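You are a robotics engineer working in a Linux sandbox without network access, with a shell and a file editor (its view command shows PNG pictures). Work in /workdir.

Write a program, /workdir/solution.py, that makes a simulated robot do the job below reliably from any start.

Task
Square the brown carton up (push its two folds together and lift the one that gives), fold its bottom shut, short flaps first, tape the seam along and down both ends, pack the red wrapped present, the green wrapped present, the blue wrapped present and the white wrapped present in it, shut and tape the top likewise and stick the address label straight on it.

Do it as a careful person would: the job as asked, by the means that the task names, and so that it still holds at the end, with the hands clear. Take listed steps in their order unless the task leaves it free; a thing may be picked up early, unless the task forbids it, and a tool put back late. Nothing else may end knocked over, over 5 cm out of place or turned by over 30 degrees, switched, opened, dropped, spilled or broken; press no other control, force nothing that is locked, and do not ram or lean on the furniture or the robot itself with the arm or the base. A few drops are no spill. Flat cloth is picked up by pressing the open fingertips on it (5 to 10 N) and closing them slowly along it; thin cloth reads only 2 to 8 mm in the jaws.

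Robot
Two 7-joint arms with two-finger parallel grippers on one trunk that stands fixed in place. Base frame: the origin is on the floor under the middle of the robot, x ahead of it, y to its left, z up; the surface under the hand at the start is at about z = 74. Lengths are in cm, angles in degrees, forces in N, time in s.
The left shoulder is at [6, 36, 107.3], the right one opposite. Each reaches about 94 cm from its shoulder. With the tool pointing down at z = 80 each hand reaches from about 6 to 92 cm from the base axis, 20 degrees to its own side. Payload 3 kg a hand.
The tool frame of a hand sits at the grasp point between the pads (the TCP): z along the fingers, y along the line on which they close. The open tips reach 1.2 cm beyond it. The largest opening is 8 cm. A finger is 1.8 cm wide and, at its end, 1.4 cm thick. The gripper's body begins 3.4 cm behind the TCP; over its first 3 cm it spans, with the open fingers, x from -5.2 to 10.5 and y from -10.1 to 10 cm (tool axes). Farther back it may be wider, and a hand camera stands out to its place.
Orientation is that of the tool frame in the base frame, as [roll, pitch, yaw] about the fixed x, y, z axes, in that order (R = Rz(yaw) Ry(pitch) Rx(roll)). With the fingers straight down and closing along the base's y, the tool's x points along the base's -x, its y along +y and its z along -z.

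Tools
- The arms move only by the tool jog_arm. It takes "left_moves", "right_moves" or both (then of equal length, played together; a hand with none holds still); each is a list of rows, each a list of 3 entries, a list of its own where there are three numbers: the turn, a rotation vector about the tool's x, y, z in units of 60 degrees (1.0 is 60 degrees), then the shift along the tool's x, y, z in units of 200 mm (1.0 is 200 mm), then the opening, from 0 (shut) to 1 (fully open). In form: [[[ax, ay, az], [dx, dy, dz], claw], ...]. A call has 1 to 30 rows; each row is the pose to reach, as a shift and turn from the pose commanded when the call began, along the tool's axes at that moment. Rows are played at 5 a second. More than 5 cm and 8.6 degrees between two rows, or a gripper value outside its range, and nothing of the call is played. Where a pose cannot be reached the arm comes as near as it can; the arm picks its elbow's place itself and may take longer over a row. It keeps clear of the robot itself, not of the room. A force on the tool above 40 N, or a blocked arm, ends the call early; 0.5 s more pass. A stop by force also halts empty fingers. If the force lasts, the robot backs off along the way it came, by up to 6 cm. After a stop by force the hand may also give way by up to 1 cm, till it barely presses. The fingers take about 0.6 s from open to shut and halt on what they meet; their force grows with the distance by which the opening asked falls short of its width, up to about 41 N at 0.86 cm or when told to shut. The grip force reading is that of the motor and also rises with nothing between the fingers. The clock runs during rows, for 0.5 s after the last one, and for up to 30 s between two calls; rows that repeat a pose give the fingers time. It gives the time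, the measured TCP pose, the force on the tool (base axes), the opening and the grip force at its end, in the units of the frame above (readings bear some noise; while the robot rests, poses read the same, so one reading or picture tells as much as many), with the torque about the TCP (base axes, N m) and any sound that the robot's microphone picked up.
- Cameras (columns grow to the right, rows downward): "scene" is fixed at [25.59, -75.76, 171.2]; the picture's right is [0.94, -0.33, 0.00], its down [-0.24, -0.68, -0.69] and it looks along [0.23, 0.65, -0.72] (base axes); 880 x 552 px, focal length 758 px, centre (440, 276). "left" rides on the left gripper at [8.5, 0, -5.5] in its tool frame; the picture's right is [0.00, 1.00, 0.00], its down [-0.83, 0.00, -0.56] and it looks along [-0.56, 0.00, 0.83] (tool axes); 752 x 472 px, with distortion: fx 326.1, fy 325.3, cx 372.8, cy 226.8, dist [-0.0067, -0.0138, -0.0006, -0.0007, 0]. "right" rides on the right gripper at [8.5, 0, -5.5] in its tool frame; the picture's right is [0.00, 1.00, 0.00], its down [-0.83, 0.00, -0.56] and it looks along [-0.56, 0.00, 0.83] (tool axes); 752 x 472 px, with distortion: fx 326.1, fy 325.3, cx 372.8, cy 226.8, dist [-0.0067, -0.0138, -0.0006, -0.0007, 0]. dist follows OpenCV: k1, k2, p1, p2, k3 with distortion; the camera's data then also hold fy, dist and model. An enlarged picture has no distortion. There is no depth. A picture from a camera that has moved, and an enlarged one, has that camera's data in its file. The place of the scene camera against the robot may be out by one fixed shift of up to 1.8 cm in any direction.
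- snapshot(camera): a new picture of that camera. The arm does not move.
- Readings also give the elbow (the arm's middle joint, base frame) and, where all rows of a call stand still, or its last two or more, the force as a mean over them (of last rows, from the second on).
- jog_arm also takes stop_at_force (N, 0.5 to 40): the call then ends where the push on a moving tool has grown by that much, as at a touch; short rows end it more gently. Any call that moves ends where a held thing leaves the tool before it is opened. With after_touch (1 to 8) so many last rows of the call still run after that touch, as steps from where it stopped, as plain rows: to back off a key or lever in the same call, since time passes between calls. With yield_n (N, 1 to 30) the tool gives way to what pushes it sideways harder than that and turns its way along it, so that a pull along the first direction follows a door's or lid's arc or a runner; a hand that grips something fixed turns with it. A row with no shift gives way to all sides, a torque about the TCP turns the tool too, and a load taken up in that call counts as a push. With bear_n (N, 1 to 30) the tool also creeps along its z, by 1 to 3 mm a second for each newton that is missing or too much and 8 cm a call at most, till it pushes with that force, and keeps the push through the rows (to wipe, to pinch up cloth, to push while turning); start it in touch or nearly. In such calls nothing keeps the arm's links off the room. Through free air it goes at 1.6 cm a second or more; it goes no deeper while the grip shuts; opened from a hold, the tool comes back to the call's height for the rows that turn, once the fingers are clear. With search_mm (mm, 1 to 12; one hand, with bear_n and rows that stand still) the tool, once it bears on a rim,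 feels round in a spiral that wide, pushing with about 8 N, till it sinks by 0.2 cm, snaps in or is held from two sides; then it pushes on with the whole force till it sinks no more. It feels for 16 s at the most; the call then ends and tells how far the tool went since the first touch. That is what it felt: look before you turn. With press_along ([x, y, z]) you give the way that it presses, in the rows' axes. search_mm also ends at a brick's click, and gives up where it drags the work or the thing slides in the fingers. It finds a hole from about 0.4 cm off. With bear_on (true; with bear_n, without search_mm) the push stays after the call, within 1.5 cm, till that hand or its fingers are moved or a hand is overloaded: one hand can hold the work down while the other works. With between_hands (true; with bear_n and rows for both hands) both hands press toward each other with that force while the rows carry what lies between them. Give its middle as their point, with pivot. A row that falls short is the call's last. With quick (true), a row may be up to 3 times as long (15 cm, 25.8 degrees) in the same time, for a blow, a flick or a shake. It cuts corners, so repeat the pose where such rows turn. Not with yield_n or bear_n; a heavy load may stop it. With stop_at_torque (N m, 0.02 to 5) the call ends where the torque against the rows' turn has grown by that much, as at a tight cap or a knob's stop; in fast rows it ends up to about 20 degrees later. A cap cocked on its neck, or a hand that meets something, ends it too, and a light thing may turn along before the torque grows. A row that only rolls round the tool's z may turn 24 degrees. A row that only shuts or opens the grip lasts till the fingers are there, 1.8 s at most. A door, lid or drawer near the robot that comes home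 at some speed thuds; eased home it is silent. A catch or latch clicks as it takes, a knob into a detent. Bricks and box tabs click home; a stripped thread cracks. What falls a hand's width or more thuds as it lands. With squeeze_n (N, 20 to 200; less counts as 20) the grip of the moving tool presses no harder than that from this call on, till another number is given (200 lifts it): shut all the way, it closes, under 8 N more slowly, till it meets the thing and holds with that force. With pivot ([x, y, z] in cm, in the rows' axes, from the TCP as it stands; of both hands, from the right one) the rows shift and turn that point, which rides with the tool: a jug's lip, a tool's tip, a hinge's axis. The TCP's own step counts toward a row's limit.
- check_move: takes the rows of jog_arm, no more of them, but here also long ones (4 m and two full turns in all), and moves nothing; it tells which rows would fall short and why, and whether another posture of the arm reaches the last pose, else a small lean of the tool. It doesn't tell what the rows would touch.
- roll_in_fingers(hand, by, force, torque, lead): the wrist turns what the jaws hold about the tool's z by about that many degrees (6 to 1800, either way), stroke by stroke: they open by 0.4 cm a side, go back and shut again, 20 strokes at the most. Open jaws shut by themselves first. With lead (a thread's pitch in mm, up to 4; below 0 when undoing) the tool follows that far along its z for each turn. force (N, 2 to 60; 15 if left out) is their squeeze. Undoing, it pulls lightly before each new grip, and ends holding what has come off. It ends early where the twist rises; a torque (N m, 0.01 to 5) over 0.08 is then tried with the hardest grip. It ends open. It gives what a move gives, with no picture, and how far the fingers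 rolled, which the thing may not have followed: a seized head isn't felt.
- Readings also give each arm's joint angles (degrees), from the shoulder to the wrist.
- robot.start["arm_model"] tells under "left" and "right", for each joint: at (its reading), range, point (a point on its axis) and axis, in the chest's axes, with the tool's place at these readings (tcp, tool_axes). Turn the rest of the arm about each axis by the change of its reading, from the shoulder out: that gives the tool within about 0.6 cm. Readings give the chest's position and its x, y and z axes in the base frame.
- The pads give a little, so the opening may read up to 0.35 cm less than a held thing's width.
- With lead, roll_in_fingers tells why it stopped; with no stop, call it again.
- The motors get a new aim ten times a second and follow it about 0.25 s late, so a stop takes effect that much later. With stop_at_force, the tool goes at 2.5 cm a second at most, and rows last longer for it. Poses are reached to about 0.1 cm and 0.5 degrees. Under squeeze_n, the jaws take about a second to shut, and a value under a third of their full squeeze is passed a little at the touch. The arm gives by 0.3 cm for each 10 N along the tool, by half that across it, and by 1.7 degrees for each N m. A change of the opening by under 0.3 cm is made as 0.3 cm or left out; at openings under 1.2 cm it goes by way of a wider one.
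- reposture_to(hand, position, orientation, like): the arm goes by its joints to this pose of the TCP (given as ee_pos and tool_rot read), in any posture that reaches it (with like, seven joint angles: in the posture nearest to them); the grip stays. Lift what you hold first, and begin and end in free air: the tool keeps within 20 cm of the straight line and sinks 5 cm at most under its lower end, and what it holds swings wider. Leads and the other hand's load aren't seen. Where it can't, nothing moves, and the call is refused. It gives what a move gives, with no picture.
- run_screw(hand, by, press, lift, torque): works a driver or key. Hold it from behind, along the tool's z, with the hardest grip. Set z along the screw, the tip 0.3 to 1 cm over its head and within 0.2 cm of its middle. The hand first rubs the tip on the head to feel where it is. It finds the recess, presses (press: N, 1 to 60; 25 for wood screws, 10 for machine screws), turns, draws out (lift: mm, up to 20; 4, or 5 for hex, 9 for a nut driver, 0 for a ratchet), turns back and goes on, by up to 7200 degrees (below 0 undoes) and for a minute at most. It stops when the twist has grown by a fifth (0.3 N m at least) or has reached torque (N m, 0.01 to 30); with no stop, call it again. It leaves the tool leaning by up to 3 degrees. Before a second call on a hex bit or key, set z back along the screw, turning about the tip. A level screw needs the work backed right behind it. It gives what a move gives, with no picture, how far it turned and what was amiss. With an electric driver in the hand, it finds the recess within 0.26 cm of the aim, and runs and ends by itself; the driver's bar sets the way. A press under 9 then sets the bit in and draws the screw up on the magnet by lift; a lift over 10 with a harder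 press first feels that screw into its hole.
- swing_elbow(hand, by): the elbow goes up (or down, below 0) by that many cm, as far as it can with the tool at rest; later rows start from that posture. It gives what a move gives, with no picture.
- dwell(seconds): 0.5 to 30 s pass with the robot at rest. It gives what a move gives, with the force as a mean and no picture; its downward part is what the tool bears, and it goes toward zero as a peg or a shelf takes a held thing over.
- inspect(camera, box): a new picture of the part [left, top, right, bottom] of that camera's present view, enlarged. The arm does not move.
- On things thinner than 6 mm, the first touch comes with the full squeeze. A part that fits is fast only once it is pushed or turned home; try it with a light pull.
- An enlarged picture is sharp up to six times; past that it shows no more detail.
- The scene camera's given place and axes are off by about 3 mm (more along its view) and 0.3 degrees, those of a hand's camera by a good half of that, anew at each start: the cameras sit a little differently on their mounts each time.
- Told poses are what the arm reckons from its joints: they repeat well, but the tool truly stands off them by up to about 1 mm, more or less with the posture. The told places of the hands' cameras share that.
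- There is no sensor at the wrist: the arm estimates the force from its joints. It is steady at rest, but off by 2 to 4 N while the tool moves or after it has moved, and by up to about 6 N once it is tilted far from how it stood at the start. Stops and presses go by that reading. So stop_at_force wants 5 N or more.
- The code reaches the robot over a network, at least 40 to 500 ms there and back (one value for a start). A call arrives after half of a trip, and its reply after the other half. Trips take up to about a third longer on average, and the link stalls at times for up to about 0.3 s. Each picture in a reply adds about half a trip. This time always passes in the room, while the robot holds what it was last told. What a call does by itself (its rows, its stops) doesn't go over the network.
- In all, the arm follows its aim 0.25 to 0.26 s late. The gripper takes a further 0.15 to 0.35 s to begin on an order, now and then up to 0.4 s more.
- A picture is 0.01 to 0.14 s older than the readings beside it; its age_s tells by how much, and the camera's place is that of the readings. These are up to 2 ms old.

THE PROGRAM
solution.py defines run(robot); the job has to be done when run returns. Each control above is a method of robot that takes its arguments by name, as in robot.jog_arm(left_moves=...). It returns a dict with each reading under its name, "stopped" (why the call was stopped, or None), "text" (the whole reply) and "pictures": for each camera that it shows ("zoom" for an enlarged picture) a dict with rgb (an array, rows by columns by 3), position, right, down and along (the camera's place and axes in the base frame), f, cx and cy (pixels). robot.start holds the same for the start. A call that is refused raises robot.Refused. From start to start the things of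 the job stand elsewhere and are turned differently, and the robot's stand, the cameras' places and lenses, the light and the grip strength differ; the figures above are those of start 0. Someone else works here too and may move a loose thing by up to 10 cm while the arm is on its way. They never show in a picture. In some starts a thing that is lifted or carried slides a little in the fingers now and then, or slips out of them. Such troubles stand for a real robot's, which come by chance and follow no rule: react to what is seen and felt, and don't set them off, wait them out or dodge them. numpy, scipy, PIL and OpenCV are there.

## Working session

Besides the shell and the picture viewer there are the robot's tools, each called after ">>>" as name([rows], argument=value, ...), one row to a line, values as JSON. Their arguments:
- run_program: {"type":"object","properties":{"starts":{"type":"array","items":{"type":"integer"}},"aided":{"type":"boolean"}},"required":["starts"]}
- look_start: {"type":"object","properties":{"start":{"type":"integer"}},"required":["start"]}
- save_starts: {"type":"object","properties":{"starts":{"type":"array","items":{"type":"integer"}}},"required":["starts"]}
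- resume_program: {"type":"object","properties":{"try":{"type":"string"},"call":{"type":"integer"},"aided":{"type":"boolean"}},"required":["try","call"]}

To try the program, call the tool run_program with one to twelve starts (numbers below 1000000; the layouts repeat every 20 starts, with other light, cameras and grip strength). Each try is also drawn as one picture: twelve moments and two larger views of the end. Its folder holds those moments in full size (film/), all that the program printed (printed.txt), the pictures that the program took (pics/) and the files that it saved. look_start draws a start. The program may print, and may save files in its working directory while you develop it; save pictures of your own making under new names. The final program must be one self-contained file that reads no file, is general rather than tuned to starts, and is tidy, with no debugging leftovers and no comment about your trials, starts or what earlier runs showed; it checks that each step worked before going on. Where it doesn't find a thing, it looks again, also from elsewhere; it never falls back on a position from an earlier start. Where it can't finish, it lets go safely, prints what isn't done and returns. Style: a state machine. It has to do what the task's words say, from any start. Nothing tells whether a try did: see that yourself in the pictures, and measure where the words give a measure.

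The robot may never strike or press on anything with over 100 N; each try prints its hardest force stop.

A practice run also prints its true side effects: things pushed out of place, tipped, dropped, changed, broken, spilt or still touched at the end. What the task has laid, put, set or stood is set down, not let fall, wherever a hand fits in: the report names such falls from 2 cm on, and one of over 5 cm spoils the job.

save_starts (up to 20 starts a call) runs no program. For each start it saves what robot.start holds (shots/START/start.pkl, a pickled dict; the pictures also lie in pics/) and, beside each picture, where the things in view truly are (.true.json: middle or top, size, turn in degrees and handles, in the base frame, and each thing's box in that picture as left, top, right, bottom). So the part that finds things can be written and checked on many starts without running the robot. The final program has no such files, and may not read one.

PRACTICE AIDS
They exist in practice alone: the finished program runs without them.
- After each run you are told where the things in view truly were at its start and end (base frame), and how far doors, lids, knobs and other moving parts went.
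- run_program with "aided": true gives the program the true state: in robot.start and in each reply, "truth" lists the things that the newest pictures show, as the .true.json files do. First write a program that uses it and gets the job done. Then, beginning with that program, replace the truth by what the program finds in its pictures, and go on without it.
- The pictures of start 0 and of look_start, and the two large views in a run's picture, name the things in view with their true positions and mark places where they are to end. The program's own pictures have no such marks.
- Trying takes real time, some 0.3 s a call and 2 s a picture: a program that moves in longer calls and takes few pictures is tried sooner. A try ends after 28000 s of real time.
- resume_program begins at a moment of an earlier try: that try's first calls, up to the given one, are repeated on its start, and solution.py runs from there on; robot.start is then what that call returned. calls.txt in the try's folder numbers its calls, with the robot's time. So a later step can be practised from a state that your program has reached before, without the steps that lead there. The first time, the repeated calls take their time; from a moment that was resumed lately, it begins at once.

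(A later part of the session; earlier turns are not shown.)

View /workdir/view/m097_ends.png

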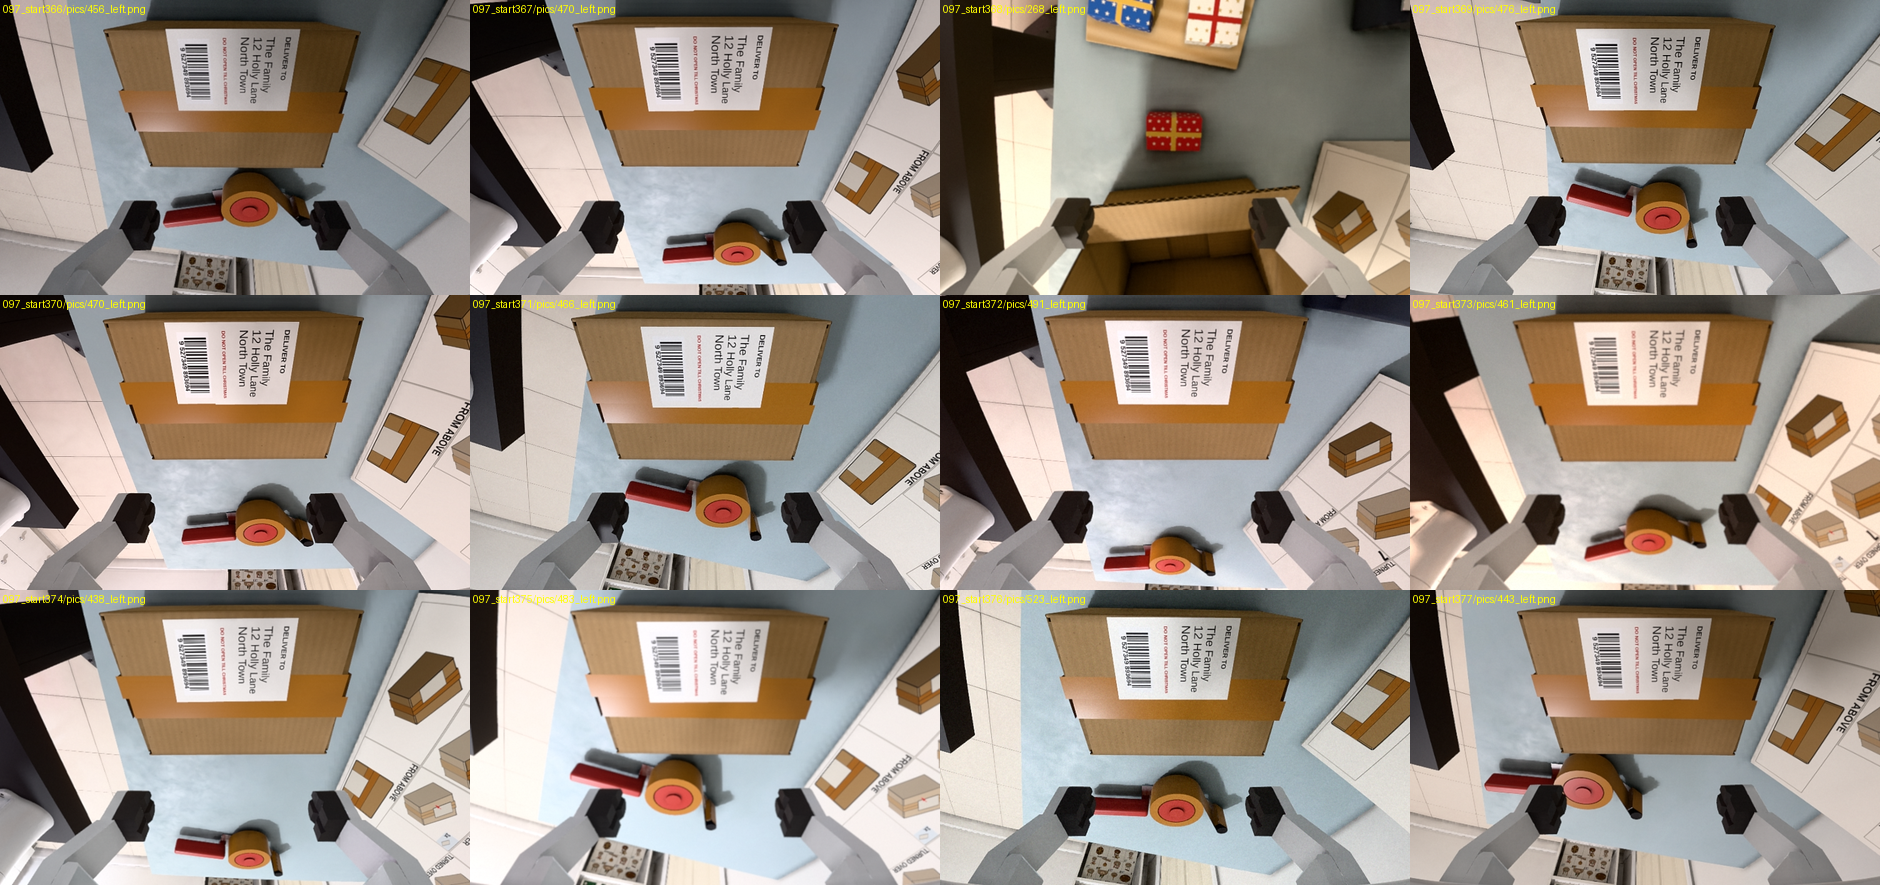

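View /workdir/view/m097_in.png

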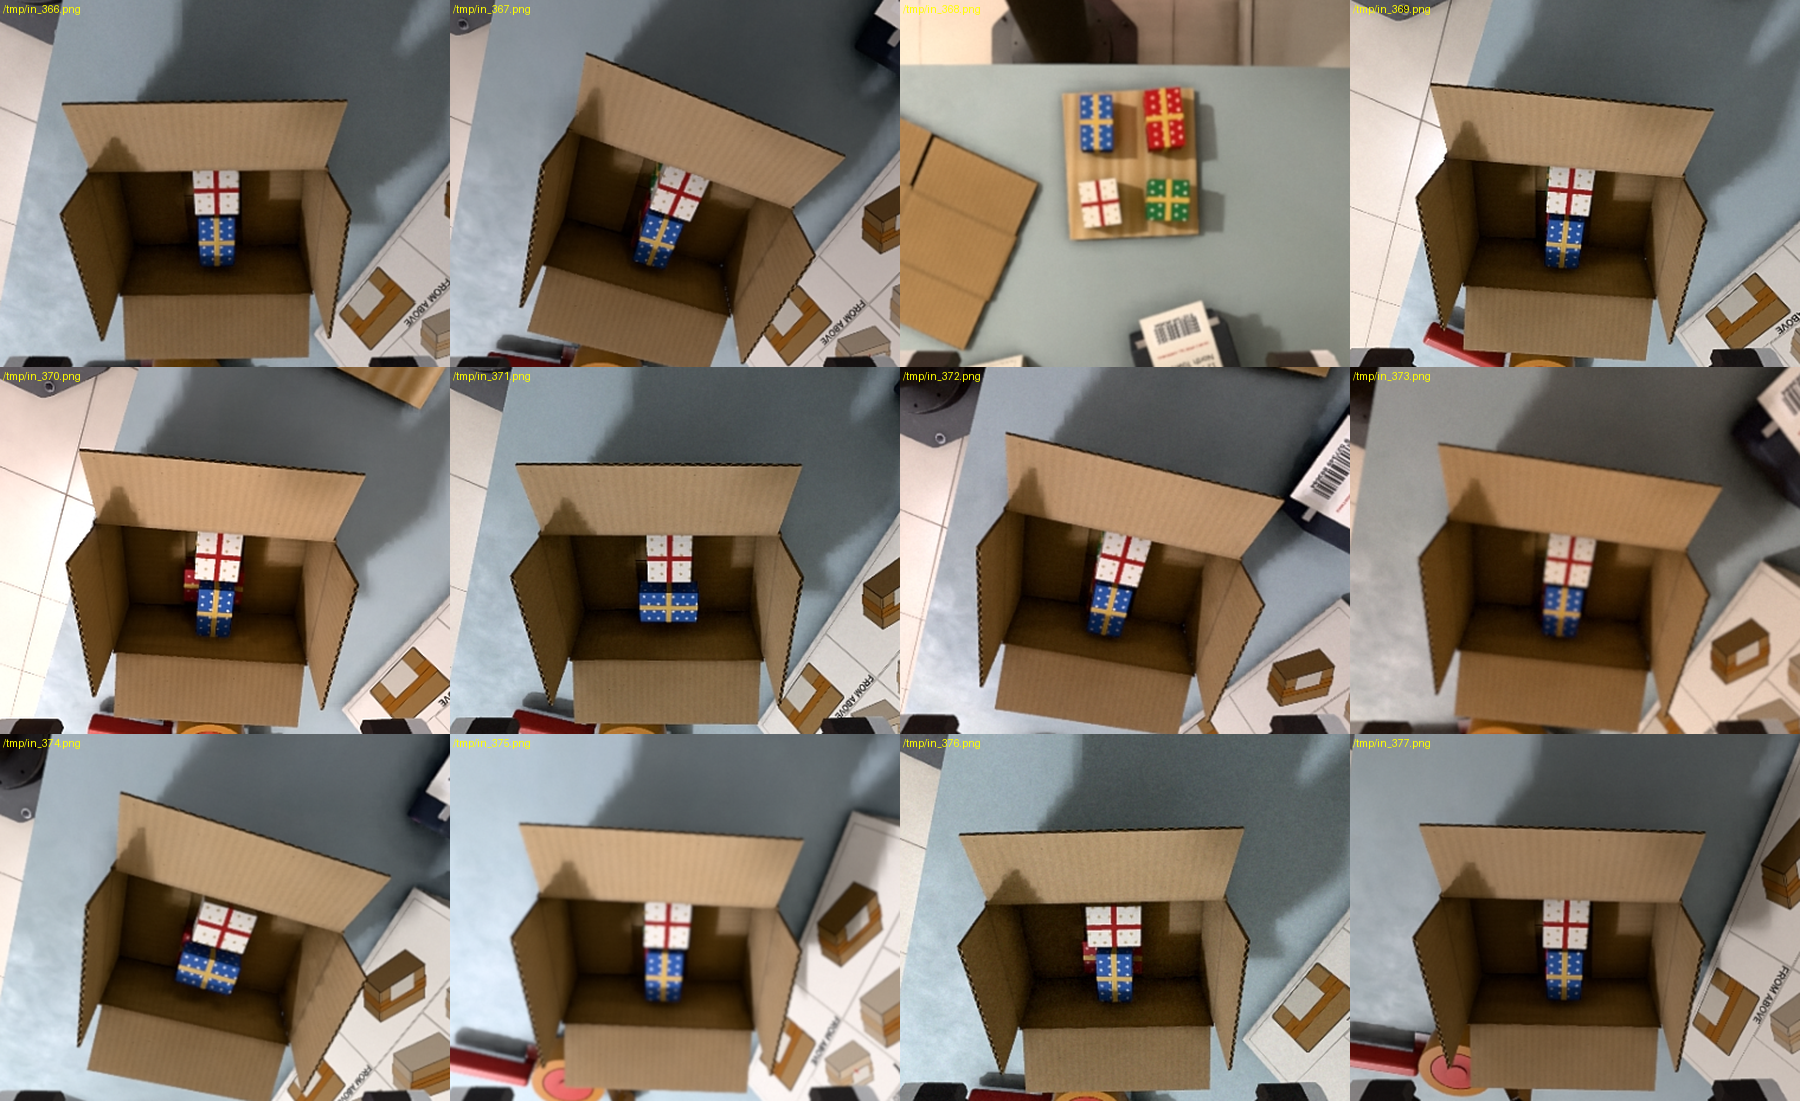

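```bash
cd /workdir && diff dev/main_097.py dev/main.py; cat runs/097_start368/printed.txt | head -40; grep -n "def " dev/main.py | sed -n 1,200p
```

```text
1080c1080,1081
<             return self.crowding(cloud(solids), carton, 3) + arm_strain(place @ grip)
---
>             cramped = max(33 - np.linalg.norm(place @ grip @ WRIST - SHOULDER[LEFT]), 0)
>             return self.crowding(cloud(solids), carton, 3) + arm_strain(place @ grip) + cramped
1082c1083
<                     for point in box((-5.5, 0, 5.5), (-4.5, 0, 4.5), (0,)) for turn in (0, -45, 45)), key=cost)
---
>                     for point in box((-5.5, 0, 5.5), (-4.5, 0, 4.5), (0,)) for turn in (0, -45, 45, -90)), key=cost)
1235c1236,1237
<             self.move(**{hand: within_reach(hand, self.aim[hand].at_least(height), FULL_REACH)}, step=1.5)
---
>             reach = (38 if hand == LEFT else 0, FULL_REACH[1])  # or the left elbow would swing back to the wall
>             self.move(**{hand: within_reach(hand, self.aim[hand].at_least(height), reach)}, step=1.5)
pack: stopped in row 14 (left hand): the held thing left the tool
pack: the red present lay too close to the carton
letting go: stopped in row 6 (left hand): the arm was blocked (forearm on something outside)
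letting go: stopped in row 1 (left hand): the arm was blocked (forearm on something outside)
look_again: stopped in row 2 (left hand): the arm was blocked (forearm on something outside)
letting go: stopped in row 1 (left hand): the arm was blocked (forearm on something outside)
letting go: stopped in row 1 (left hand): the arm was blocked (forearm on something outside)
look_again: stopped in row 2 (left hand): the arm was blocked (forearm on something outside)
letting go: stopped in row 1 (left hand): the arm was blocked (forearm on something outside)
letting go: stopped in row 1 (left hand): the arm was blocked (forearm on something outside)
look_again: stopped in row 2 (left hand): the arm was blocked (forearm on something outside)
letting go: stopped in row 1 (left hand): the arm was blocked (forearm on something outside)
letting go: stopped in row 1 (left hand): the arm was blocked (forearm on something outside)
look_again: stopped in row 2 (left hand): the arm was blocked (forearm on something outside)
Not done: pack the red present, pack the green present, pack the blue present, pack the white present, fold the top, tape the top, put the tape gun back, stick the label on
17:def vec(*values):
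21:def unit(v):
25:def sin(angle):
29:def cos(angle):
33:def wrap(angle, period=360):
37:def heading(angle):
41:def bearing(v):
45:def rot(axis, angle):
51:def rotvec(R):
55:def down(yaw=0):
63:    def __init__(self, p, R=np.eye(3), opening=None):
66:    def __matmul__(self, other):
74:    def yaw(self):
77:    def inv(self):
80:    def jaws(self, opening):
83:    def moved(self, shift):
86:    def up(self, rise):
89:    def at_height(self, z):
92:    def at_least(self, z):
95:    def toward(self, other, share):
102:    def gap(self, other):
106:def level(x, y, yaw, z=TABLE):
110:def box(xs, ys, zs):
114:def drum(x, y, radius, zs):
118:def climb(score, start, steps, rounds=4):
142:def ramp(value, zero, width):
149:    def __init__(self, picture, blockers=()):
163:    def hide(self, solids, margin=0.25):
166:    def table_colour(self):
172:    def balance(self, table_colour):
176:    def project(self, points):
180:    def paint(self, image, solid, value):
186:    def cover(self, solids, shrink=1):
193:    def outline(self, solids):
212:    def outline_pixels(self, samples, solids):
218:def sample(image, uv):
225:def plan_view(views, evidence, z):
236:def spot(plan, patches, yaws):
252:def fit(views, evidence, model, start, spread, rough=True):
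263:        def overlap(p):
289:def edge_offsets(image, uv, normals, reach):
324:def rectangle(x0, x1, y0, y1):
328:def shade(view):
334:def cardboard(view):
338:def red_plastic(view):
342:def off_table(view):
346:def wrapping(view, name):
360:def without(plan, solids):
369:def find_table(views):
379:def find_leaflet(views, edge):
388:def follow_flat_carton(views, flat):
393:def find_flat_carton(views):
401:    def slots(frame):
408:def gun_solids(frame):
412:def find_gun(views):
421:def find_red(views):
428:def red_ray(view):
436:def fit_gun(views, carton, pose_of, starts, steps):
445:    def score(pose):
464:def find_fallen_gun(views, carton, guess=None):
475:    def pose_of(start, p):
482:def find_label(views):
488:    def paper(view):
495:def find_label_on_lid(view, guess):
502:def find_board(views, taken):
508:def present_solid(size):
512:def ribbon_samples(size):
525:def present_match(view, paper, pose, size, ribbons):
539:def find_present(view, name, board, taken):
556:            def foot(p):
560:            def match(p):
576:def hand_solids(opening):
585:def hand_at(pose):
601:    def __init__(self, frame, shear=0, long=(0, 0), short=(0, 0)):
606:    def of(cls, params, z):
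609:    def params(self):
612:    def flap(self, index, angle):
620:    def parts(self):
626:    def solids(self):
629:    def between_short_flaps(self, y):
633:    def placed(self, frame):
637:def flutes(view, frame, solid):
652:def flap_angle(views, carton, index):
662:def fit_carton(views, guess):
664:    def carton(params):
667:    def fitted(params, spread):
678:def taped_share(views, frame):
688:def find_inside(views, name, frame):
697:def best_carton(views, guesses, least_match=0.6):
706:def lying_solid(x, y, yaw, corner, half_wall):
713:def find_lying_carton(views, flat, half_wall=HALF_LENGTH):
732:def tool(point, R, opening=None, offset=TIP):
737:def facing(pose):
742:def leaning(yaw, lean):
747:def aim_camera(position, target, up):
753:def within_reach(hand, pose, reach=EASY_REACH):
761:def aloft(pose):
766:def left_wrist_bend(pose):
771:def overlook(sign, centre, z, yaw=65):
782:def beside_fold(sign, gap, z=1.4):
786:def fold_lifted(angle, preload):
790:def folds_opened(sign, corner, roll, tilt):
800:def behind_tall_tube(corner, gap):
806:def at_lying_flap(out, rise, pitch=62, opening=5):
813:def against_flap(angle, radius, tilt, half_width, face):
820:def at_short(end, y, inward, z):
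825:def push_short(end, y, angle):
829:def at_long(side, inward, z, tilt):
833:def push_long_in(side, angle):
838:def push_long_out(side, angle):
842:def on_long_flap(angle, radius):
848:def pinch_right_flap(angle):
852:def press_short_flaps(x, z, lean):
857:def on_long_edge(side, angle, rise=-0.5, tilt=None):
866:def on_long_flaps(angle, rise=0):
872:def hold_beside_tape(rise):
880:def gun_raised(place, share):
887:def gun_way(first, last):
893:def gun_on_lid(x, rise, tilt, y=0):
898:def on_gun_roll(gun, yaw, lean, swing):
907:def on_standing_gun(gun, tip=0, slide=0, back=0):
916:def on_gun_tail(lean, twist, back=0):
921:def lay_by_tail(slope, lean, twist):
930:def squeeze_wall(side, z, turn, gap, yaw=0, left_ahead=0):
937:def tip_label(skew, angle):
944:def under_label(skew, inward, rise, opening):
955:def cloud(solids):
968:def clearances(points, things):
980:def room_beside(carton, grasp):
985:def room_to_lift(carton, gun):
992:def arm_strain(pose):
1001:    def __init__(self):
1006:    def small_things(self):
1012:    def before_table(self):
1016:    def obstacles(self):
1022:    def crowding(self, points, carton=None, room=2.5):
1026:    def best_place(self, poses, solids, yaws, wish, lacks=lambda frame: ()):
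1032:        def comfort(p):
1044:    def place_for_squaring(self, flat):
1050:    def risk(self, poses, carton):
1061:    def safest(self, options, poses_of, carton):
1066:    def pull_for(self, gun, carton):
1076:    def place_on_board(self, yaw, grip, size, carton):
1078:        def cost(place):
1085:    def way_to_slide(self, flat, goal):
1089:        def way(bend):
1096:    def place_for_taping(self, z, wish):
1111:        def lacks(place):
1132:    def __init__(self, robot):
1137:    def read(self, reply):
1148:    def call(self, tool_name, **arguments):
1156:    def rows(self, paths, step, turn):
1168:    def move(self, left=None, right=None, step=3.5, turn=8, **options):
1191:    def jog_row(self, hand, pose):
1195:    def move_both(self, frame, pose_of, stations, **options):
1200:    def travel(self, above, **goals):
1218:    def carrying(self):
1228:    def withdraw(self, hand, height):
1239:    def grip(self, hand, opening, **options):
1244:    def reposture(self, hand, like):
1249:    def unwind(self):
1256:    def turn_right_shoulder(self):
1263:    def look(self, hand, hidden=()):
1286:def sweep(*stations, step=5):
1292:def expect(condition, complaint):
1300:    def __init__(self, robot):
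1312:    def end(self):
1316:    def unpacked(self):
1319:    def next_state(self):
1341:    def clear_height(self):
1344:    def clutter(self):
1347:    def overview(self, which=0):
1353:    def views_across(self, centre, z, yaw=65):
1358:    def measure(self, *guesses):
1369:    def stand_by(self):
1373:    def carton_stayed(self):
1378:    def taken(self):
1388:    def survey(self):
1407:    def find_flat_again(self):
1415:    def follow_flat(self, hands):
1424:    def slide_carton(self):
1444:    def square(self):
1466:    def stand_up(self):
1495:    def tip_onto_long_wall(self, views):
1504:    def turn_carton(self, goal):
1525:    def fold_short_flaps(self):
1544:    def fold_long_flaps(self):
1551:        def edge(side, first, last):
1577:    def hold_flaps_shut(self):
1591:    def grip_gun(self, grip, squeeze):
1599:    def lift_gun(self):
1614:    def take_gun(self):
1618:    def tidy_gun(self):
1628:    def see_fallen_gun(self):
1648:    def fetch_gun(self):
1677:    def come_over(self, pose):
1684:    def tip_gun_over(self, gun, tip, slide):
1693:    def come_to_roll(self, gun, offset, way, *parts):
1695:        def poses(*option):
1706:    def pull_gun(self, gun, way):
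```

```bash
cd /workdir && sed -n 1295,1386p dev/main.py; sed -n 1500,1524p dev/main.py; sed -n 1880,2110p dev/main.py
```

```text
class Job:
    """Each state looks at what it needs, acts, checks the result and returns the next state."""

    def __init__(self, robot):
        self.arms, self.scene, self.done = Arms(robot), Scene(), set()
        self.flat = self.carton = self.place = None  # the carton flat, standing, and where it is to be taped
        self.views = []  # the pictures in which the standing carton was last seen
        self.overbend = 18  # how far past upright the long flaps are pushed so that they stay upright
        self.gun_grip, self.rips = None, 0  # the hand in the gun's frame; rips heard on the walls, until checked
        self.stacks, self.blocked = ([], []), []  # heights of the packed presents; grasps that met something
        self.lifted, self.jams = False, 0  # of the present that is being packed
        self.skew = None  # of the hand against the label
        self.setbacks, self.bends, self.regrips = Counter(), 0, 0

    @property
    def end(self):
        """The end of the carton that is up."""
        return 'bottom' if self.carton.frame.p[2] > ON_FLAPS - 1 else 'top'

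    def unpacked(self):
        return [name for name in PRESENTS if f'pack the {name} present' not in self.done]

    def next_state(self):
        """What the standing carton needs next, as it was last seen."""
        long, short = self.carton.long.values(), self.carton.short.values()
        if 'stick the label on' in self.done:
            return None
        if self.rips:
            return self.check_taped
        if f'tape the {self.end}' in self.done:
            return self.turn_over if self.end == 'bottom' else self.tidy_gun
        if self.lifted and find_inside(self.views, self.unpacked()[0], self.carton.frame) is not None:
            return self.take_out
        if self.end == 'top' and self.unpacked():
            return self.pack if max(long) < -45 else self.open_long_flaps
        if min(long) > 26:
            return self.hold_flaps_shut
        if min(short) > 45:
            return self.fold_long_flaps
        lowest, highest = (-14, -2) if self.end == 'top' or self.setbacks['fold_short_flaps'] else (-14, 6)
        return self.fold_short_flaps if lowest < min(long) and max(long) < highest else self.raise_long_flaps

    # ---- looking

    def clear_height(self):
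        return (self.carton.frame.p[2] if self.carton else ON_FLAPS) + 12

    def clutter(self):
        return [frame @ solid for frame, solid in self.scene.small_things()]

    def overview(self, which=0):
        self.arms.travel(self.clear_height(), **{hand: aim_camera(vec(x, y, z), (x + ahead, y, TABLE), -X).jaws(8)
                                                 for hand, (x, y, z, ahead) in zip(HANDS, SURVEYS[which])})
        self.arms.unwind()
        return [self.arms.look(hand) for hand in HANDS]

    def views_across(self, centre, z, yaw=65):
        self.arms.travel(self.clear_height(), **{hand: overlook(sign, centre, z, yaw) for hand, sign in SIGN.items()})
        self.arms.unwind()
        return [self.arms.look(hand, self.clutter()) for hand in HANDS]

    def measure(self, *guesses):
        """Look at the standing carton and keep whichever guess, once fitted, shows it best."""
        frame = guesses[0].frame
        for yaw, rise, match in ((65, 28, 0.6), (45, 34, 0.6), (55, 24, 0.5)):
            self.views = self.views_across(frame.p, min(frame.p[2] + rise, 121), yaw)
            carton = best_carton(self.views, guesses, match)
            if carton:
                self.carton = carton
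                return
        raise Trouble('the carton is not seen as expected')

    def stand_by(self):
        """The right hand goes where it is out of the left one's way and has the carton in view."""
        self.arms.travel(self.clear_height(), right=overlook(-1, self.carton.frame.p - 16 * Y, TABLE + 38))

    def carton_stayed(self):
        """A glance from the right hand, since somebody may have moved the carton."""
        seen = best_carton([self.arms.look(RIGHT, self.clutter())], [self.carton])
        return bool(seen) and seen.frame.gap(self.carton.frame)[0] < 1.5

    def taken(self):
        """Where no present and no board can be."""
        scene = self.scene
        solids = [rectangle(0, scene.edge, -90, 90), rectangle(0, 120, scene.left_end, 90)]
        solids += gun_solids(scene.gun) + [scene.feeder @ FEEDER, scene.label @ LABEL]
        solids += [scene.leaflet @ rectangle(-0.5, 30, -25, 25)] if scene.leaflet else []
        return solids + (self.carton.solids()[:1] if self.carton else [self.flat @ FLAT])

    # ---- states
            self.arms.travel(TABLE + 30, left=overlook(1, self.flat.p + 25 * Y, TABLE + 40), right=first.up(5))
            self.arms.move(right=[first, last], step=0.6, stop_at_force=10)
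            raise Trouble('the carton stood on its short wall')

    def turn_carton(self, goal):
        """Pinch the right long flap and carry the open carton to the goal frame."""
        arms = self.arms
        for _ in range(3):
            carton = self.carton
            shift, turn = carton.frame.gap(goal)
            if shift < 2 and turn < 6:
                return
            pinch = pinch_right_flap(carton.long[-1])
            arms.travel(self.clear_height() + 2, left=overlook(1, goal.p + 14 * Y, self.clear_height() + 10),
                        right=carton.frame @ pinch.up(4))
            missed = arms.move(right=carton.frame @ pinch, step=0.5, stop_at_force=10) or arms.grip(RIGHT, 0) < 0.15
            if not missed:
                pinch = pinch.jaws(0)
                arms.move(right=[carton.frame.toward(goal, share) @ pinch.up(0.6) for share in np.linspace(0, 1, 17)]
                          + [goal @ pinch], step=1.5)
                carton = carton.placed(goal)
            arms.grip(RIGHT, 4)
            self.measure(carton)
        raise Trouble('the carton did not turn')

        self.measure(Carton(frame, self.carton.shear, (-64, -64)))
        expect(max(self.carton.long.values()) < -45, 'the long flaps did not stay open')
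        return self.next_state()

    def clearest(self, name, options):
        """Of these lists of left hand poses, the one with the most room that does not strain the arm."""
        others = copy(self.scene)
        others.presents = {key: present for key, present in self.scene.presents.items() if key != name}

        def cost(poses):
            points = cloud([solid for pose in poses for solid in hand_at(pose)])
            blocked = sum(poses[0].gap(pose)[0] < 1 and poses[0].gap(pose)[1] < 30 for pose in self.blocked)
            return others.crowding(points, self.carton, 1) + arm_strain(poses[0]) + blocked
        return min(options, key=lambda poses: cost(poses) + (poses[0].opening > 7) / 10)

    def next_stack(self):
        return int(len(self.stacks[1]) < len(self.stacks[0]))

    def stowage(self, stack):
        return STOWAGE[bool(self.stacks[stack])][stack]

    def stowed(self, stack, height):
        """The left hand's pose with a present of this height on that stack."""
        lean, _, across = self.stowage(stack)
        z = FLOOR + height + (sum(self.stacks[stack]) - 0.2 if self.stacks[stack] else 0)
        return self.carton.frame.at_height(TABLE) @ Pose([0, across, z], leaning(-90, lean), 0)

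    def grasp_for(self, name):
        (frame, size), (lean, offset, _) = self.scene.presents[name], self.stowage(self.next_stack())
        grasps = []
        for turn in range(0, 360, 90):
            length, width = abs(rot(Z, turn) @ size)[:2]
            along = np.clip(offset, 1.2 - length / 2, length / 2 - 1.2)
            grasp = Pose([-along, 0, size[2] - 0.6], leaning(0, lean), min(width + 1.6, 8))
            grasps.append([frame @ level(0, 0, turn, 0) @ grasp])
        return self.clearest(name, grasps)[0]

    def see_presents(self, views, wanted):
        """Bring the presents' places up to date; how far the wanted one was from where it was believed."""
        presents, before = self.scene.presents, self.scene.presents[wanted]
        presents[wanted] = None
        for name in self.unpacked():
            found = (find_present(view, name, self.scene.board, self.taken()) for view in views)
            presents[name] = next(filter(None, found), presents[name])
        return before.frame.gap(presents[wanted].frame)[0] if before and presents[wanted] else np.inf

    def reach_for(self, name):
        """Come down over the present until it is seen right between the fingers; False if the carton is in the way."""
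        arms, scene, rise = self.arms, self.scene, 13
        searches = iter(range(-1, len(SURVEYS)))
        for _ in range(10):
            if scene.presents[name]:
                grasp = self.grasp_for(name).jaws(8)
                hemmed_in = room_beside(self.carton, grasp) < 0.3
                rise = 18 if hemmed_in else rise
                if rise < 13:
                    arms.travel(TABLE + 16, left=grasp.up(13))
                else:
                    arms.travel(TABLE + 25, left=aloft(grasp))
                arms.move(left=grasp.up(rise), step=2.5)
                error = self.see_presents([arms.look(LEFT)], name)
                if rise != 13 and error < 1:
                    return not hemmed_in
                rise = 4 if error < 3 else 13
            elif (which := next(searches, 0)) < 0:
                arms.travel(TABLE + 25, left=aloft(overlook(1, scene.board.p, TABLE)))
                self.see_presents([arms.look(LEFT)], name)
            else:
                self.see_presents(self.overview(which), name)
                self.stand_by()
        raise Trouble(f'the {name} present was not found')

    def fetch_present(self, name):
        """It lies too close to the carton for an upright hand, so a leaning one takes it to the board."""
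        frame, size = self.scene.presents[name]
        way = self.clearest(name, [
            [frame @ level(0, 0, turn + skew, 0) @ tool(size[2] * Z, leaning(0, lean), 8, (back - 0.6) * Z)
             for back in (0, 3, 6, 14)]
            for turn in range(0, 360, 90) if abs(rot(Z, turn) @ size)[1] < 6
            for skew in (0, -20, 20) for lean in (0, -15, -30, 15, 30, 45)])
        self.arms.travel(TABLE + 25, left=way[-1])
        self.arms.move(left=way[0], step=0.5, stop_at_force=10)
        self.put_on_board(name, frame, size, way[-1].p - way[0].p + Z)

    def put_on_board(self, name, frame, size, way_out):
        """Grip the present that stands on this frame, take it out that way and set it down where the board has room."""
        arms, scene = self.arms, self.scene
        expect(arms.grip(LEFT, 0, squeeze_n=20) > 2.4, f'the {name} present was missed')
        held, opening = arms.aim[LEFT], min(arms.pose[LEFT].opening + 1.6, 8)
        scene.presents[name], grip = None, frame.inv() @ held
        place = scene.place_on_board(frame.yaw, grip.jaws(opening), size, self.carton)
        with arms.carrying():
            arms.move(left=[held.up(0.5), held.moved(way_out)], step=0.5, stop_at_force=20)
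            arms.travel(TABLE + 25, left=place @ grip.up(5))
        arms.move(left=place @ grip.up(-2), step=0.4, stop_at_force=7)
        arms.grip(LEFT, opening)
        scene.presents[name], self.lifted = Present(place, size), False

    def topple(self, name):
        """A present that has come to stand on its end is too tall for the carton."""
        frame, size = self.scene.presents[name]
        turns = (0, 180) if size[0] < size[1] else (90, 270)
        pushes = [[frame @ level(0, 0, turn, 0) @ Pose([x, 0, size[2] + 0.2], down(yaw), 0)
                   for x in (-min(size) / 2 - 1.6, 2)] for turn in turns for yaw in (0, 180)]
        start, end = self.clearest(name, pushes)
        self.arms.travel(TABLE + 20, left=start.up(2))
        self.arms.move(left=[start, end, end.up(3)], step=0.6, stop_at_force=10)

    def push_stack_aside(self):
        """Push the right stack's upper present over to the wall, to make room for the left stack."""
        floor, top = self.carton.frame.at_height(TABLE), FLOOR + sum(self.stacks[0])
        way = [floor @ Pose([0, y, top + z], leaning(-90, lean), 2)
               for y, z, lean in ((3.8, 2.2, 24), (3.8, 0.3, 24), (0.8, 0.3, 16), (1.5, 1.1, 17))]
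        self.arms.move(left=[self.arms.aim[LEFT].at_height(way[0].p[2]), *way], step=0.7, stop_at_force=15)
        self.arms.move(left=self.arms.aim[LEFT].at_height(TABLE + 25), step=2.5)

    def count_packed(self, name):
        self.scene.presents[name], self.lifted, self.jams = None, False, 0
        self.done.add(f'pack the {name} present')

    def pack(self):
        arms, name, stack = self.arms, self.unpacked()[0], self.next_stack()
        self.stand_by()
        if self.jams and stack:
            arms.travel(TABLE + 25, left=self.stowed(1, 0).at_height(TABLE + 16).jaws(2))
            self.push_stack_aside()
        if not self.reach_for(name):
            self.fetch_present(name)
            raise Trouble(f'the {name} present lay too close to the carton')
        (frame, size), grasp = self.scene.presents[name], self.grasp_for(name)
        if size[2] > 5.2:
            self.topple(name)
            raise Trouble(f'the {name} present stood on its end')
        width, stowed = abs(grasp.R[:, 1] @ frame.R) @ size, self.stowed(stack, size[2])
        arms.move(left=grasp.up(3), step=2.5)
        if arms.move(left=grasp, step=0.5, stop_at_force=10):
            self.blocked.append(grasp)
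            raise Trouble(f'the hand met something on its way to the {name} present')
        expect(abs(arms.grip(LEFT, 0, squeeze_n=20) - width) < 0.5, f'the {name} present was missed')
        self.lifted = True
        with arms.carrying():
            arms.move(left=grasp.jaws(0).up(3), step=1.5)
            arms.move(left=[grasp.jaws(0).up(11), aloft(grasp.jaws(0)), stowed.at_height(TABLE + 25)])
            expect(self.carton_stayed(), 'the carton has moved')
            arms.move(left=stowed.at_height(TABLE + 16), step=2.5)
            arms.move(left=stowed, step=0.5, stop_at_force=12)
            if arms.aim[LEFT].p[2] > (ON_BOTTOM - 1.2 if self.jams else stowed.p[2] + 1.5):
                self.jams += 1
                raise Trouble(f'the {name} present does not go in')
        expect(abs(arms.pose[LEFT].opening - width) < 0.5, f'the {name} present slipped out')
        arms.grip(LEFT, min(width + 1.2, 8))
        self.stacks[stack].append(size[2])
        self.count_packed(name)
        if not stack and len(self.stacks[0]) == 1:
            self.push_stack_aside()
        self.measure(self.carton)
        return self.next_state()

    def take_out(self):
        """A present that fell into the carton goes back to the board; where the hand cannot get at it, it stays."""
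        name, frame = self.unpacked()[0], self.carton.frame
        x, y, _ = find_inside(self.views, name, frame) + 0.6 * X
        stack, size = int(y > 0), vec(*PRESENTS[name])
        if abs(x) > 4 or self.setbacks['take_out'] % 3 == 2:
            self.stacks[stack].extend([size[2]] * int(abs(x) < 4))
            self.count_packed(name)
            return self.next_state()
        grasp = self.stowed(stack, size[2]).moved(np.clip(x, -0.8, 0.8) * frame.R[:, 0]).jaws(8)
        self.stand_by()
        self.arms.travel(TABLE + 25, left=grasp.at_height(TABLE + 16))
        self.arms.move(left=grasp, step=0.5, stop_at_force=10)
        under_hand = level(*grasp.p[:2], facing(grasp), grasp.p[2] + 0.6 - size[2])
        self.put_on_board(name, under_hand, size, (TABLE + 16 - self.arms.aim[LEFT].p[2]) * Z)
        return self.look_again

    def raise_long_flaps(self):
        """Bring the long flaps back to just outside upright, where the short ones pass between them."""
        arms, frame, angles = self.arms, self.carton.frame, self.carton.long
        self.bends += 1
        expect(self.bends % 5, 'the long flaps do not stay upright')
        if min(angles.values()) <= -14:
            first = min(angles.values()) - 10
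            outside = against_flap(first - 5, 8.5, 30, 0.9, 1)
            arms.travel(self.clear_height(), **{hand: frame @ at_long(sign, outside[0] - 1, 14, 15)
                                                for hand, sign in SIGN.items()})
            arms.move_both(frame, at_long, [(*outside, 30)], step=2.5)
            arms.move_both(frame, push_long_in, [first, *sweep(first, self.overbend, step=7)])
            arms.move_both(frame, at_long, [(-7, 7, 35)], step=1.5)
            self.overbend += 4
        else:
            arms.travel(self.clear_height(), **{hand: frame @ at_long(sign, 2.7, 12, 22)
                                                for hand, sign in SIGN.items()})
            arms.move_both(frame, at_long, [(2.7, 6.2, 22)], step=2)
            arms.move_both(frame, push_long_out, [-12], step=0.5)
            arms.move_both(frame, at_long, [(2, 6.2, 18)])
            self.overbend = 14
        self.measure(Carton(frame, self.carton.shear, (-5, -5), self.carton.short.values()))
        return self.next_state()

    def take_label(self):
        arms, scene = self.arms, self.scene
        self.stand_by()
        for rise in (17, 17, 30, 17):
            arms.travel(self.clear_height(), left=scene.label @ Pose([-4, 0, rise], down(-60), 8))
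            label = find_label([arms.look(LEFT)])
            settled = label is not None and rise < 20 and label.gap(scene.label)[0] < 2
            scene.label = scene.feeder = label or scene.label
            if settled:
                break
        if not settled and self.skew is not None:
            return self.press_label
        expect(settled, 'the label was not found')
        expect(self.carton_stayed(), 'the carton has moved')
        self.skew = np.clip((22 + left_wrist_bend(label @ under_label(0, 0, 0, 0))) / 1.75, 0, 22)

        def under(*stations):
            return [label @ under_label(self.skew, *station) for station in stations]
        beside = label @ level(-3, -14, 15, 0) @ under_label(self.skew, 0, 14, 3.5)  # keeps the wrist bent
        arms.move(left=[Pose(beside.p, down(-60), 3.5), beside, *under((-1.5, 6, 3.5))])
        arms.move(left=under((-1, -1.4, 3.5), (1, -1.1, 3.5), (1.3, 0.3, 3.5), (1.9, 1.6, 3.5)), step=0.6)
        with suppress(Trouble):  # the label jolts the fingers as they close on it
            arms.move(left=under(*((1.9, 1.6, opening) for opening in sweep(3.5, 0, step=0.5))), squeeze_n=200)
        arms.grip(LEFT, 0)
        arms.move(left=under((2.2, 3, 0), (2.8, 6, 0), (3, 13, 0)), step=0.6)
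        return self.lay_label

    def lay_label(self):
        """Stand the label on its far end on the left flap, tip it down flat and draw the finger off its glue."""
        arms, frame, skew = self.arms, self.carton.frame, self.skew
        arms.travel(TABLE, left=frame @ tip_label(skew, 57).up(8))
        arms.move(left=frame @ tip_label(skew, 57).up(1), step=1.5)
```

```bash
cd /workdir && sed -n 940,1130p dev/main.py; sed -n 2160,2202p dev/main.py
```

```text
    held = tool(bend, rot(Y, np.interp(angle, (0, 57), (-20, skew / 5 - 50))) @ down(-90), 0, TIP + 2.4 * Z)
    return held @ tool(TIP, rot(Y, skew), 0)


def under_label(skew, inward, rise, opening):
    """In the label's frame, with the lower finger's tip this far past its free end, the hand skewed to the left."""
    return tool([LABEL[0, 0] + inward, 0, rise], rot(Y, -50) @ leaning(-90, skew), opening, TIP - opening / 2 * Y)


# ---------------------------------------------------------------- room to work in

WALL = box((0, 120), (0, 50), (0, 100))
LEAFLET = box((0, 15), (-21, 21), (0, 28.2))


def cloud(solids):
    """Points about 1.5 cm apart on the lines between each solid's corners, as far as they are low enough to hit."""
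    points = []
    for solid in solids:
        first, second = np.triu_indices(len(solid))
        shares = np.linspace(0, 1, 7)[:, None, None]
        points.append((solid[first] * shares + solid[second] * (1 - shares)).reshape(-1, 3))
    points = np.concatenate(points)
    rim = np.concatenate(solids)
    points = np.vstack([rim, points[np.unique(np.floor(points / 2.5), axis=0, return_index=True)[1]]])
    return points[points[:, 2] < TABLE + 30]


def clearances(points, things):
    """Distance of the points from each (frame, solid), below 0 inside it."""
    distances = []
    for frame, solid in things:
        local = frame.inv() @ points
        beyond = np.maximum(solid.min(0) - local, local - solid.max(0))
        if solid is GUN_ROLL:
            beyond = np.c_[np.hypot(*(local - solid.mean(0))[:, :2].T) - 5.4, beyond[:, 2]]
        distances.append((np.linalg.norm(np.maximum(beyond, 0), axis=1) + np.minimum(beyond.max(1), 0)).min())
    return np.array(distances)


def room_beside(carton, grasp):
    """How far a hand that comes down to this pose stays from the carton."""
    return clearances(cloud(hand_at(grasp) + hand_at(grasp.up(4))), carton.parts()).min()


def room_to_lift(carton, gun):
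    """How far the right hand, coming down to the gun's handle, stays from the left one that holds the flaps."""
    hold, grip = carton.frame @ on_long_flaps(90), gun @ GUN_GRIP.jaws(6)
    points = cloud([solid for rise in (0, 5, 10, 15) for solid in hand_at(grip.up(rise))])
    return clearances(points, [(hold, solid) for solid in hand_solids(hold.opening)]).min()


def arm_strain(pose):
    """Small while the left wrist is well within its range and away from its shoulder."""
    turn, reach = wrap(facing(pose) + 55), np.linalg.norm(pose @ WRIST - SHOULDER[LEFT])
    return (turn / 130) ** 8 + abs(turn) / 1000 + max(35 - reach, 0) / 25


class Scene:
    """Where the things around the carton are."""

    def __init__(self):
        self.edge = self.right_end = self.left_end = None
        self.leaflet = self.gun = self.gun_home = self.label = self.feeder = self.board = None
        self.presents = {}

    def small_things(self):
        things = [(self.feeder, FEEDER), (self.label, UNDER_LABEL), (self.board, BOARD)]
        things += [(self.gun, part) for part in (GUN_HANDLE, GUN_ROLL, GUN_NOSE)]
        things += [(present.frame, present_solid(present.size)) for present in self.presents.values() if present]
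        return [(frame, solid) for frame, solid in things if frame is not None]

    def before_table(self):
        """Strips that cover what shows between the robot and the table."""
        return [box((self.edge - 40, self.edge), (y, y + 10), (TABLE,)) for y in range(-80, 80, 10)]

    def obstacles(self):
        things = self.small_things() + [(level(0, self.left_end, 0), WALL)]
        if self.leaflet:
            things.append((self.leaflet @ Pose([0, 0, 0], rot(Y, LEAFLET_LEAN)), LEAFLET))
        return things

    def crowding(self, points, carton=None, room=2.5):
        things = self.obstacles() + (carton.parts() if carton else [])
        return np.sum(np.maximum(room - clearances(points, things), 0) ** 2)

    def best_place(self, poses, solids, yaws, wish, lacks=lambda frame: ()):
        """(x, y, yaw) of a level frame in which these (hand, pose) pairs and solids have room and easy reach."""
        points = cloud(solids + [solid for _, pose in poses for solid in hand_at(pose)])
        wrists = np.array([pose @ WRIST for _, pose in poses])
        shoulders = np.array([SHOULDER[hand] for hand, _ in poses])

        def comfort(p):
            frame = level(*p, 0)
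            reach = np.linalg.norm(frame @ wrists - shoulders, axis=1)
            from_other = np.hypot(*(frame @ wrists - shoulders * (1, -1, 1))[:, :2].T)
            excess = vec((EASY_REACH[0] - reach.min()) / 5, 30 - reach.min(), (reach.max() - EASY_REACH[1]) / 3,
                         26 - from_other.min(), self.edge + 15 - p[0], yaws[0] - p[2], p[2] - yaws[1], *lacks(frame))
            detour = np.sum(((p - wish) / (30, 30, 60)) ** 2)
            return -self.crowding(frame @ points) - np.sum(np.maximum(excess, 0) ** 2) - detour
        starts = [start for yaw in np.linspace(*yaws, 4) for start in sorted(
            box(self.edge + np.arange(15, 30, 4), wish[1] + np.arange(-16, 17, 4), (yaw,)), key=comfort)[-2:]]
        return max((climb(comfort, start, (2, 2, 4), 3) for start in starts), key=lambda result: result[1])[0]

    def place_for_squaring(self, flat):
        table = level(0, 0, 0)
        poses = [(hand, table @ beside_fold(sign, 1)) for hand, sign in SIGN.items()]
        poses.append((LEFT, level(-1, -5, 90, TABLE + 14) @ at_lying_flap(12, 0)))
        return level(*self.best_place(poses, [table @ FLAT], (-95, -72), vec(*flat.p[:2], -85)))

    def risk(self, poses, carton):
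        """Under 1 if the right arm has room and reach for these poses."""
        solids, excess = [], []
        for pose in poses:
            wrist, hand = pose @ WRIST, hand_at(pose)
            reach, elbow = np.linalg.norm(wrist - SHOULDER[RIGHT]), (wrist + SHOULDER[RIGHT]) / 2 + 6 * Z
            solids += hand + [np.vstack([end + 5 * CORNERS for end in (wrist, elbow)])]
            excess += [3 * (TABLE + 0.3 - np.concatenate(hand)[:, 2].min()), (33 - reach) / 2, reach - 76,
                       (abs(wrap(facing(pose) - 40)) - 130) / 5, 20 * (0.6 + pose.R[2, 2])]
        return self.crowding(cloud(solids), carton, 1.2) + np.sum(np.maximum(excess, 0) ** 2)

    def safest(self, options, poses_of, carton):
        """The option with the most upright hand among those that are safe, None if there is none."""
        options = sorted(options, key=lambda option: poses_of(*option)[0].R[2, 2])
        return next((option for option in options if self.risk(poses_of(*option), carton) < 1), None)

    def pull_for(self, gun, carton):
        """How to shift a fallen gun: out from behind the carton, or toward its place."""
        away = -carton.frame.R[:, 1]
        beside = min((np.concatenate(gun_solids(gun)) - carton.frame.p) @ away)
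        if beside < 10:
            return away * (14 - beside)
        way = (self.gun_home.p - gun.p) * (1, 1, 0)
        way += away * max(18 - beside - way @ away, 0)
        return way * min(1, 15 / np.linalg.norm(way))

    def place_on_board(self, yaw, grip, size, carton):
        """The frame with the most room for a present that the left hand holds at this pose within it."""
        def cost(place):
            solids = hand_at(place @ grip) + [place @ present_solid(size)]
            cramped = max(33 - np.linalg.norm(place @ grip @ WRIST - SHOULDER[LEFT]), 0)
            return self.crowding(cloud(solids), carton, 3) + arm_strain(place @ grip) + cramped
        return min((level(*(self.board @ point)[:2], yaw + turn, TABLE + BOARD[-1, 2])
                    for point in box((-5.5, 0, 5.5), (-4.5, 0, 4.5), (0,)) for turn in (0, -45, 45, -90)), key=cost)

    def way_to_slide(self, flat, goal):
        """Frames of the flat carton on a way that bends round what it would meet."""
        outline = cloud([FLAT])

        def way(bend):
            return [flat.toward(goal, share).moved(vec(*bend, 0) * sin(180 * share))
                    for share in np.linspace(0, 1, 13)[1:]]
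        bend, _ = climb(lambda b: -sum(self.crowding(frame @ outline) for frame in way(b)) - b @ b / 4,
                        (0, 0), (2, 2), 2)
        return way(bend)

    def place_for_taping(self, z, wish):
        """For the bottom, with the carton on its flaps, there must also be room to turn it over."""
        frame = level(0, 0, 0, z)
        guns = frame @ [gun_on_lid(*station) for station in (
            (14, -6, 0, GUN_BESIDE_WALL), (14, -6, 0), (12.4, 2.8, 0), (-13.2, -1.8, 66), (-13.2, 1.2, 55),
            (-12, -5, 66), (-15, -5, 30), (-15, -4, 10, GUN_BESIDE_WALL))]
        poses = [(RIGHT, gun @ GUN_GRIP) for gun in guns]
        solids = [solid for gun in guns for solid in gun_solids(gun)] + [drum(0, 0, 14, (TABLE, TABLE + 8))]
        if z == ON_FLAPS:
            poses += [(hand, squeeze_wall(sign, height, turn, 1.5)) for hand, sign in SIGN.items()
                      for height, turn in ((FLIP_GRIP_Z, 0), (FLIP_END_Z, 180))]
            solids.append(box((-11, 11), (-15.5, 15.5), (TABLE + 6, TABLE + 10)))

        to_gun = unit((self.gun_home @ GUN_GRIP @ WRIST - SHOULDER[RIGHT]) * (1, 1, 0))

        def lacks(place):
            """Room for the gun's handle beside the right shoulder, and for the right arm beside the left wrist."""
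            handle, wrist = place @ guns[3] @ GUN_TAIL, place @ frame @ on_long_flaps(90) @ WRIST
            return (2 * ((12.5 if z == ON_FLAPS else 9.5) - np.hypot(*(handle - SHOULDER[RIGHT])[:2])),
                    20 - np.cross(to_gun, wrist - SHOULDER[RIGHT])[2])
        return level(*self.best_place(poses, solids, (0, 21 if z == ON_FLAPS else 28), vec(*wish[:2], 15), lacks), z)


# ---------------------------------------------------------------- the robot

class Trouble(Exception):
    """A step did not work."""


class Slip(Trouble):
    """What a hand carried has left it."""


class Arms:
    """Moves the hands through poses in the base frame and keeps their readings."""

    def let_go(self):
        """Each hand rises and leaves the other one's side; the left one may have to wait for the right one."""
        arms = self.arms
        for hand in (LEFT, RIGHT, LEFT):
            try:
                arms.withdraw(hand, self.clear_height())
                if SIGN[hand] * arms.aim[hand].p[1] < -10:
                    arms.move(**{hand: arms.aim[hand].moved(-arms.aim[hand].p[1] * Y)}, step=2.5)
            except Trouble as trouble:
                print(f'letting go: {trouble}')

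    def look_again(self):
        if not self.scene.board:
            return self.survey
        if not self.carton:
            return self.stand_up
        all_taped = self.end == 'top' and (self.rips or 'tape the top' in self.done)
        if not self.scene.gun and not (all_taped and self.setbacks['fetch_gun'] > 7):
            return self.fetch_gun
        guesses = [self.carton]
        if self.end == 'bottom' and 'tape the bottom' in self.done:
            guesses.insert(0, Carton(self.carton.frame.at_height(ON_BOTTOM)))
        self.measure(*guesses)
        return self.next_state()

    def run(self, state):
        while state:
            try:
                state = state()
            except Exception as trouble:
                state = self.look_again if self.setback(state, trouble) else None
                self.let_go()
        self.let_go()
        left_over = [step for step in STEPS if step not in self.done]
        print('Not done: ' + ', '.join(left_over) if left_over else 'All done.')


def run(robot):
    job = Job(robot)
    job.run(job.survey)
```

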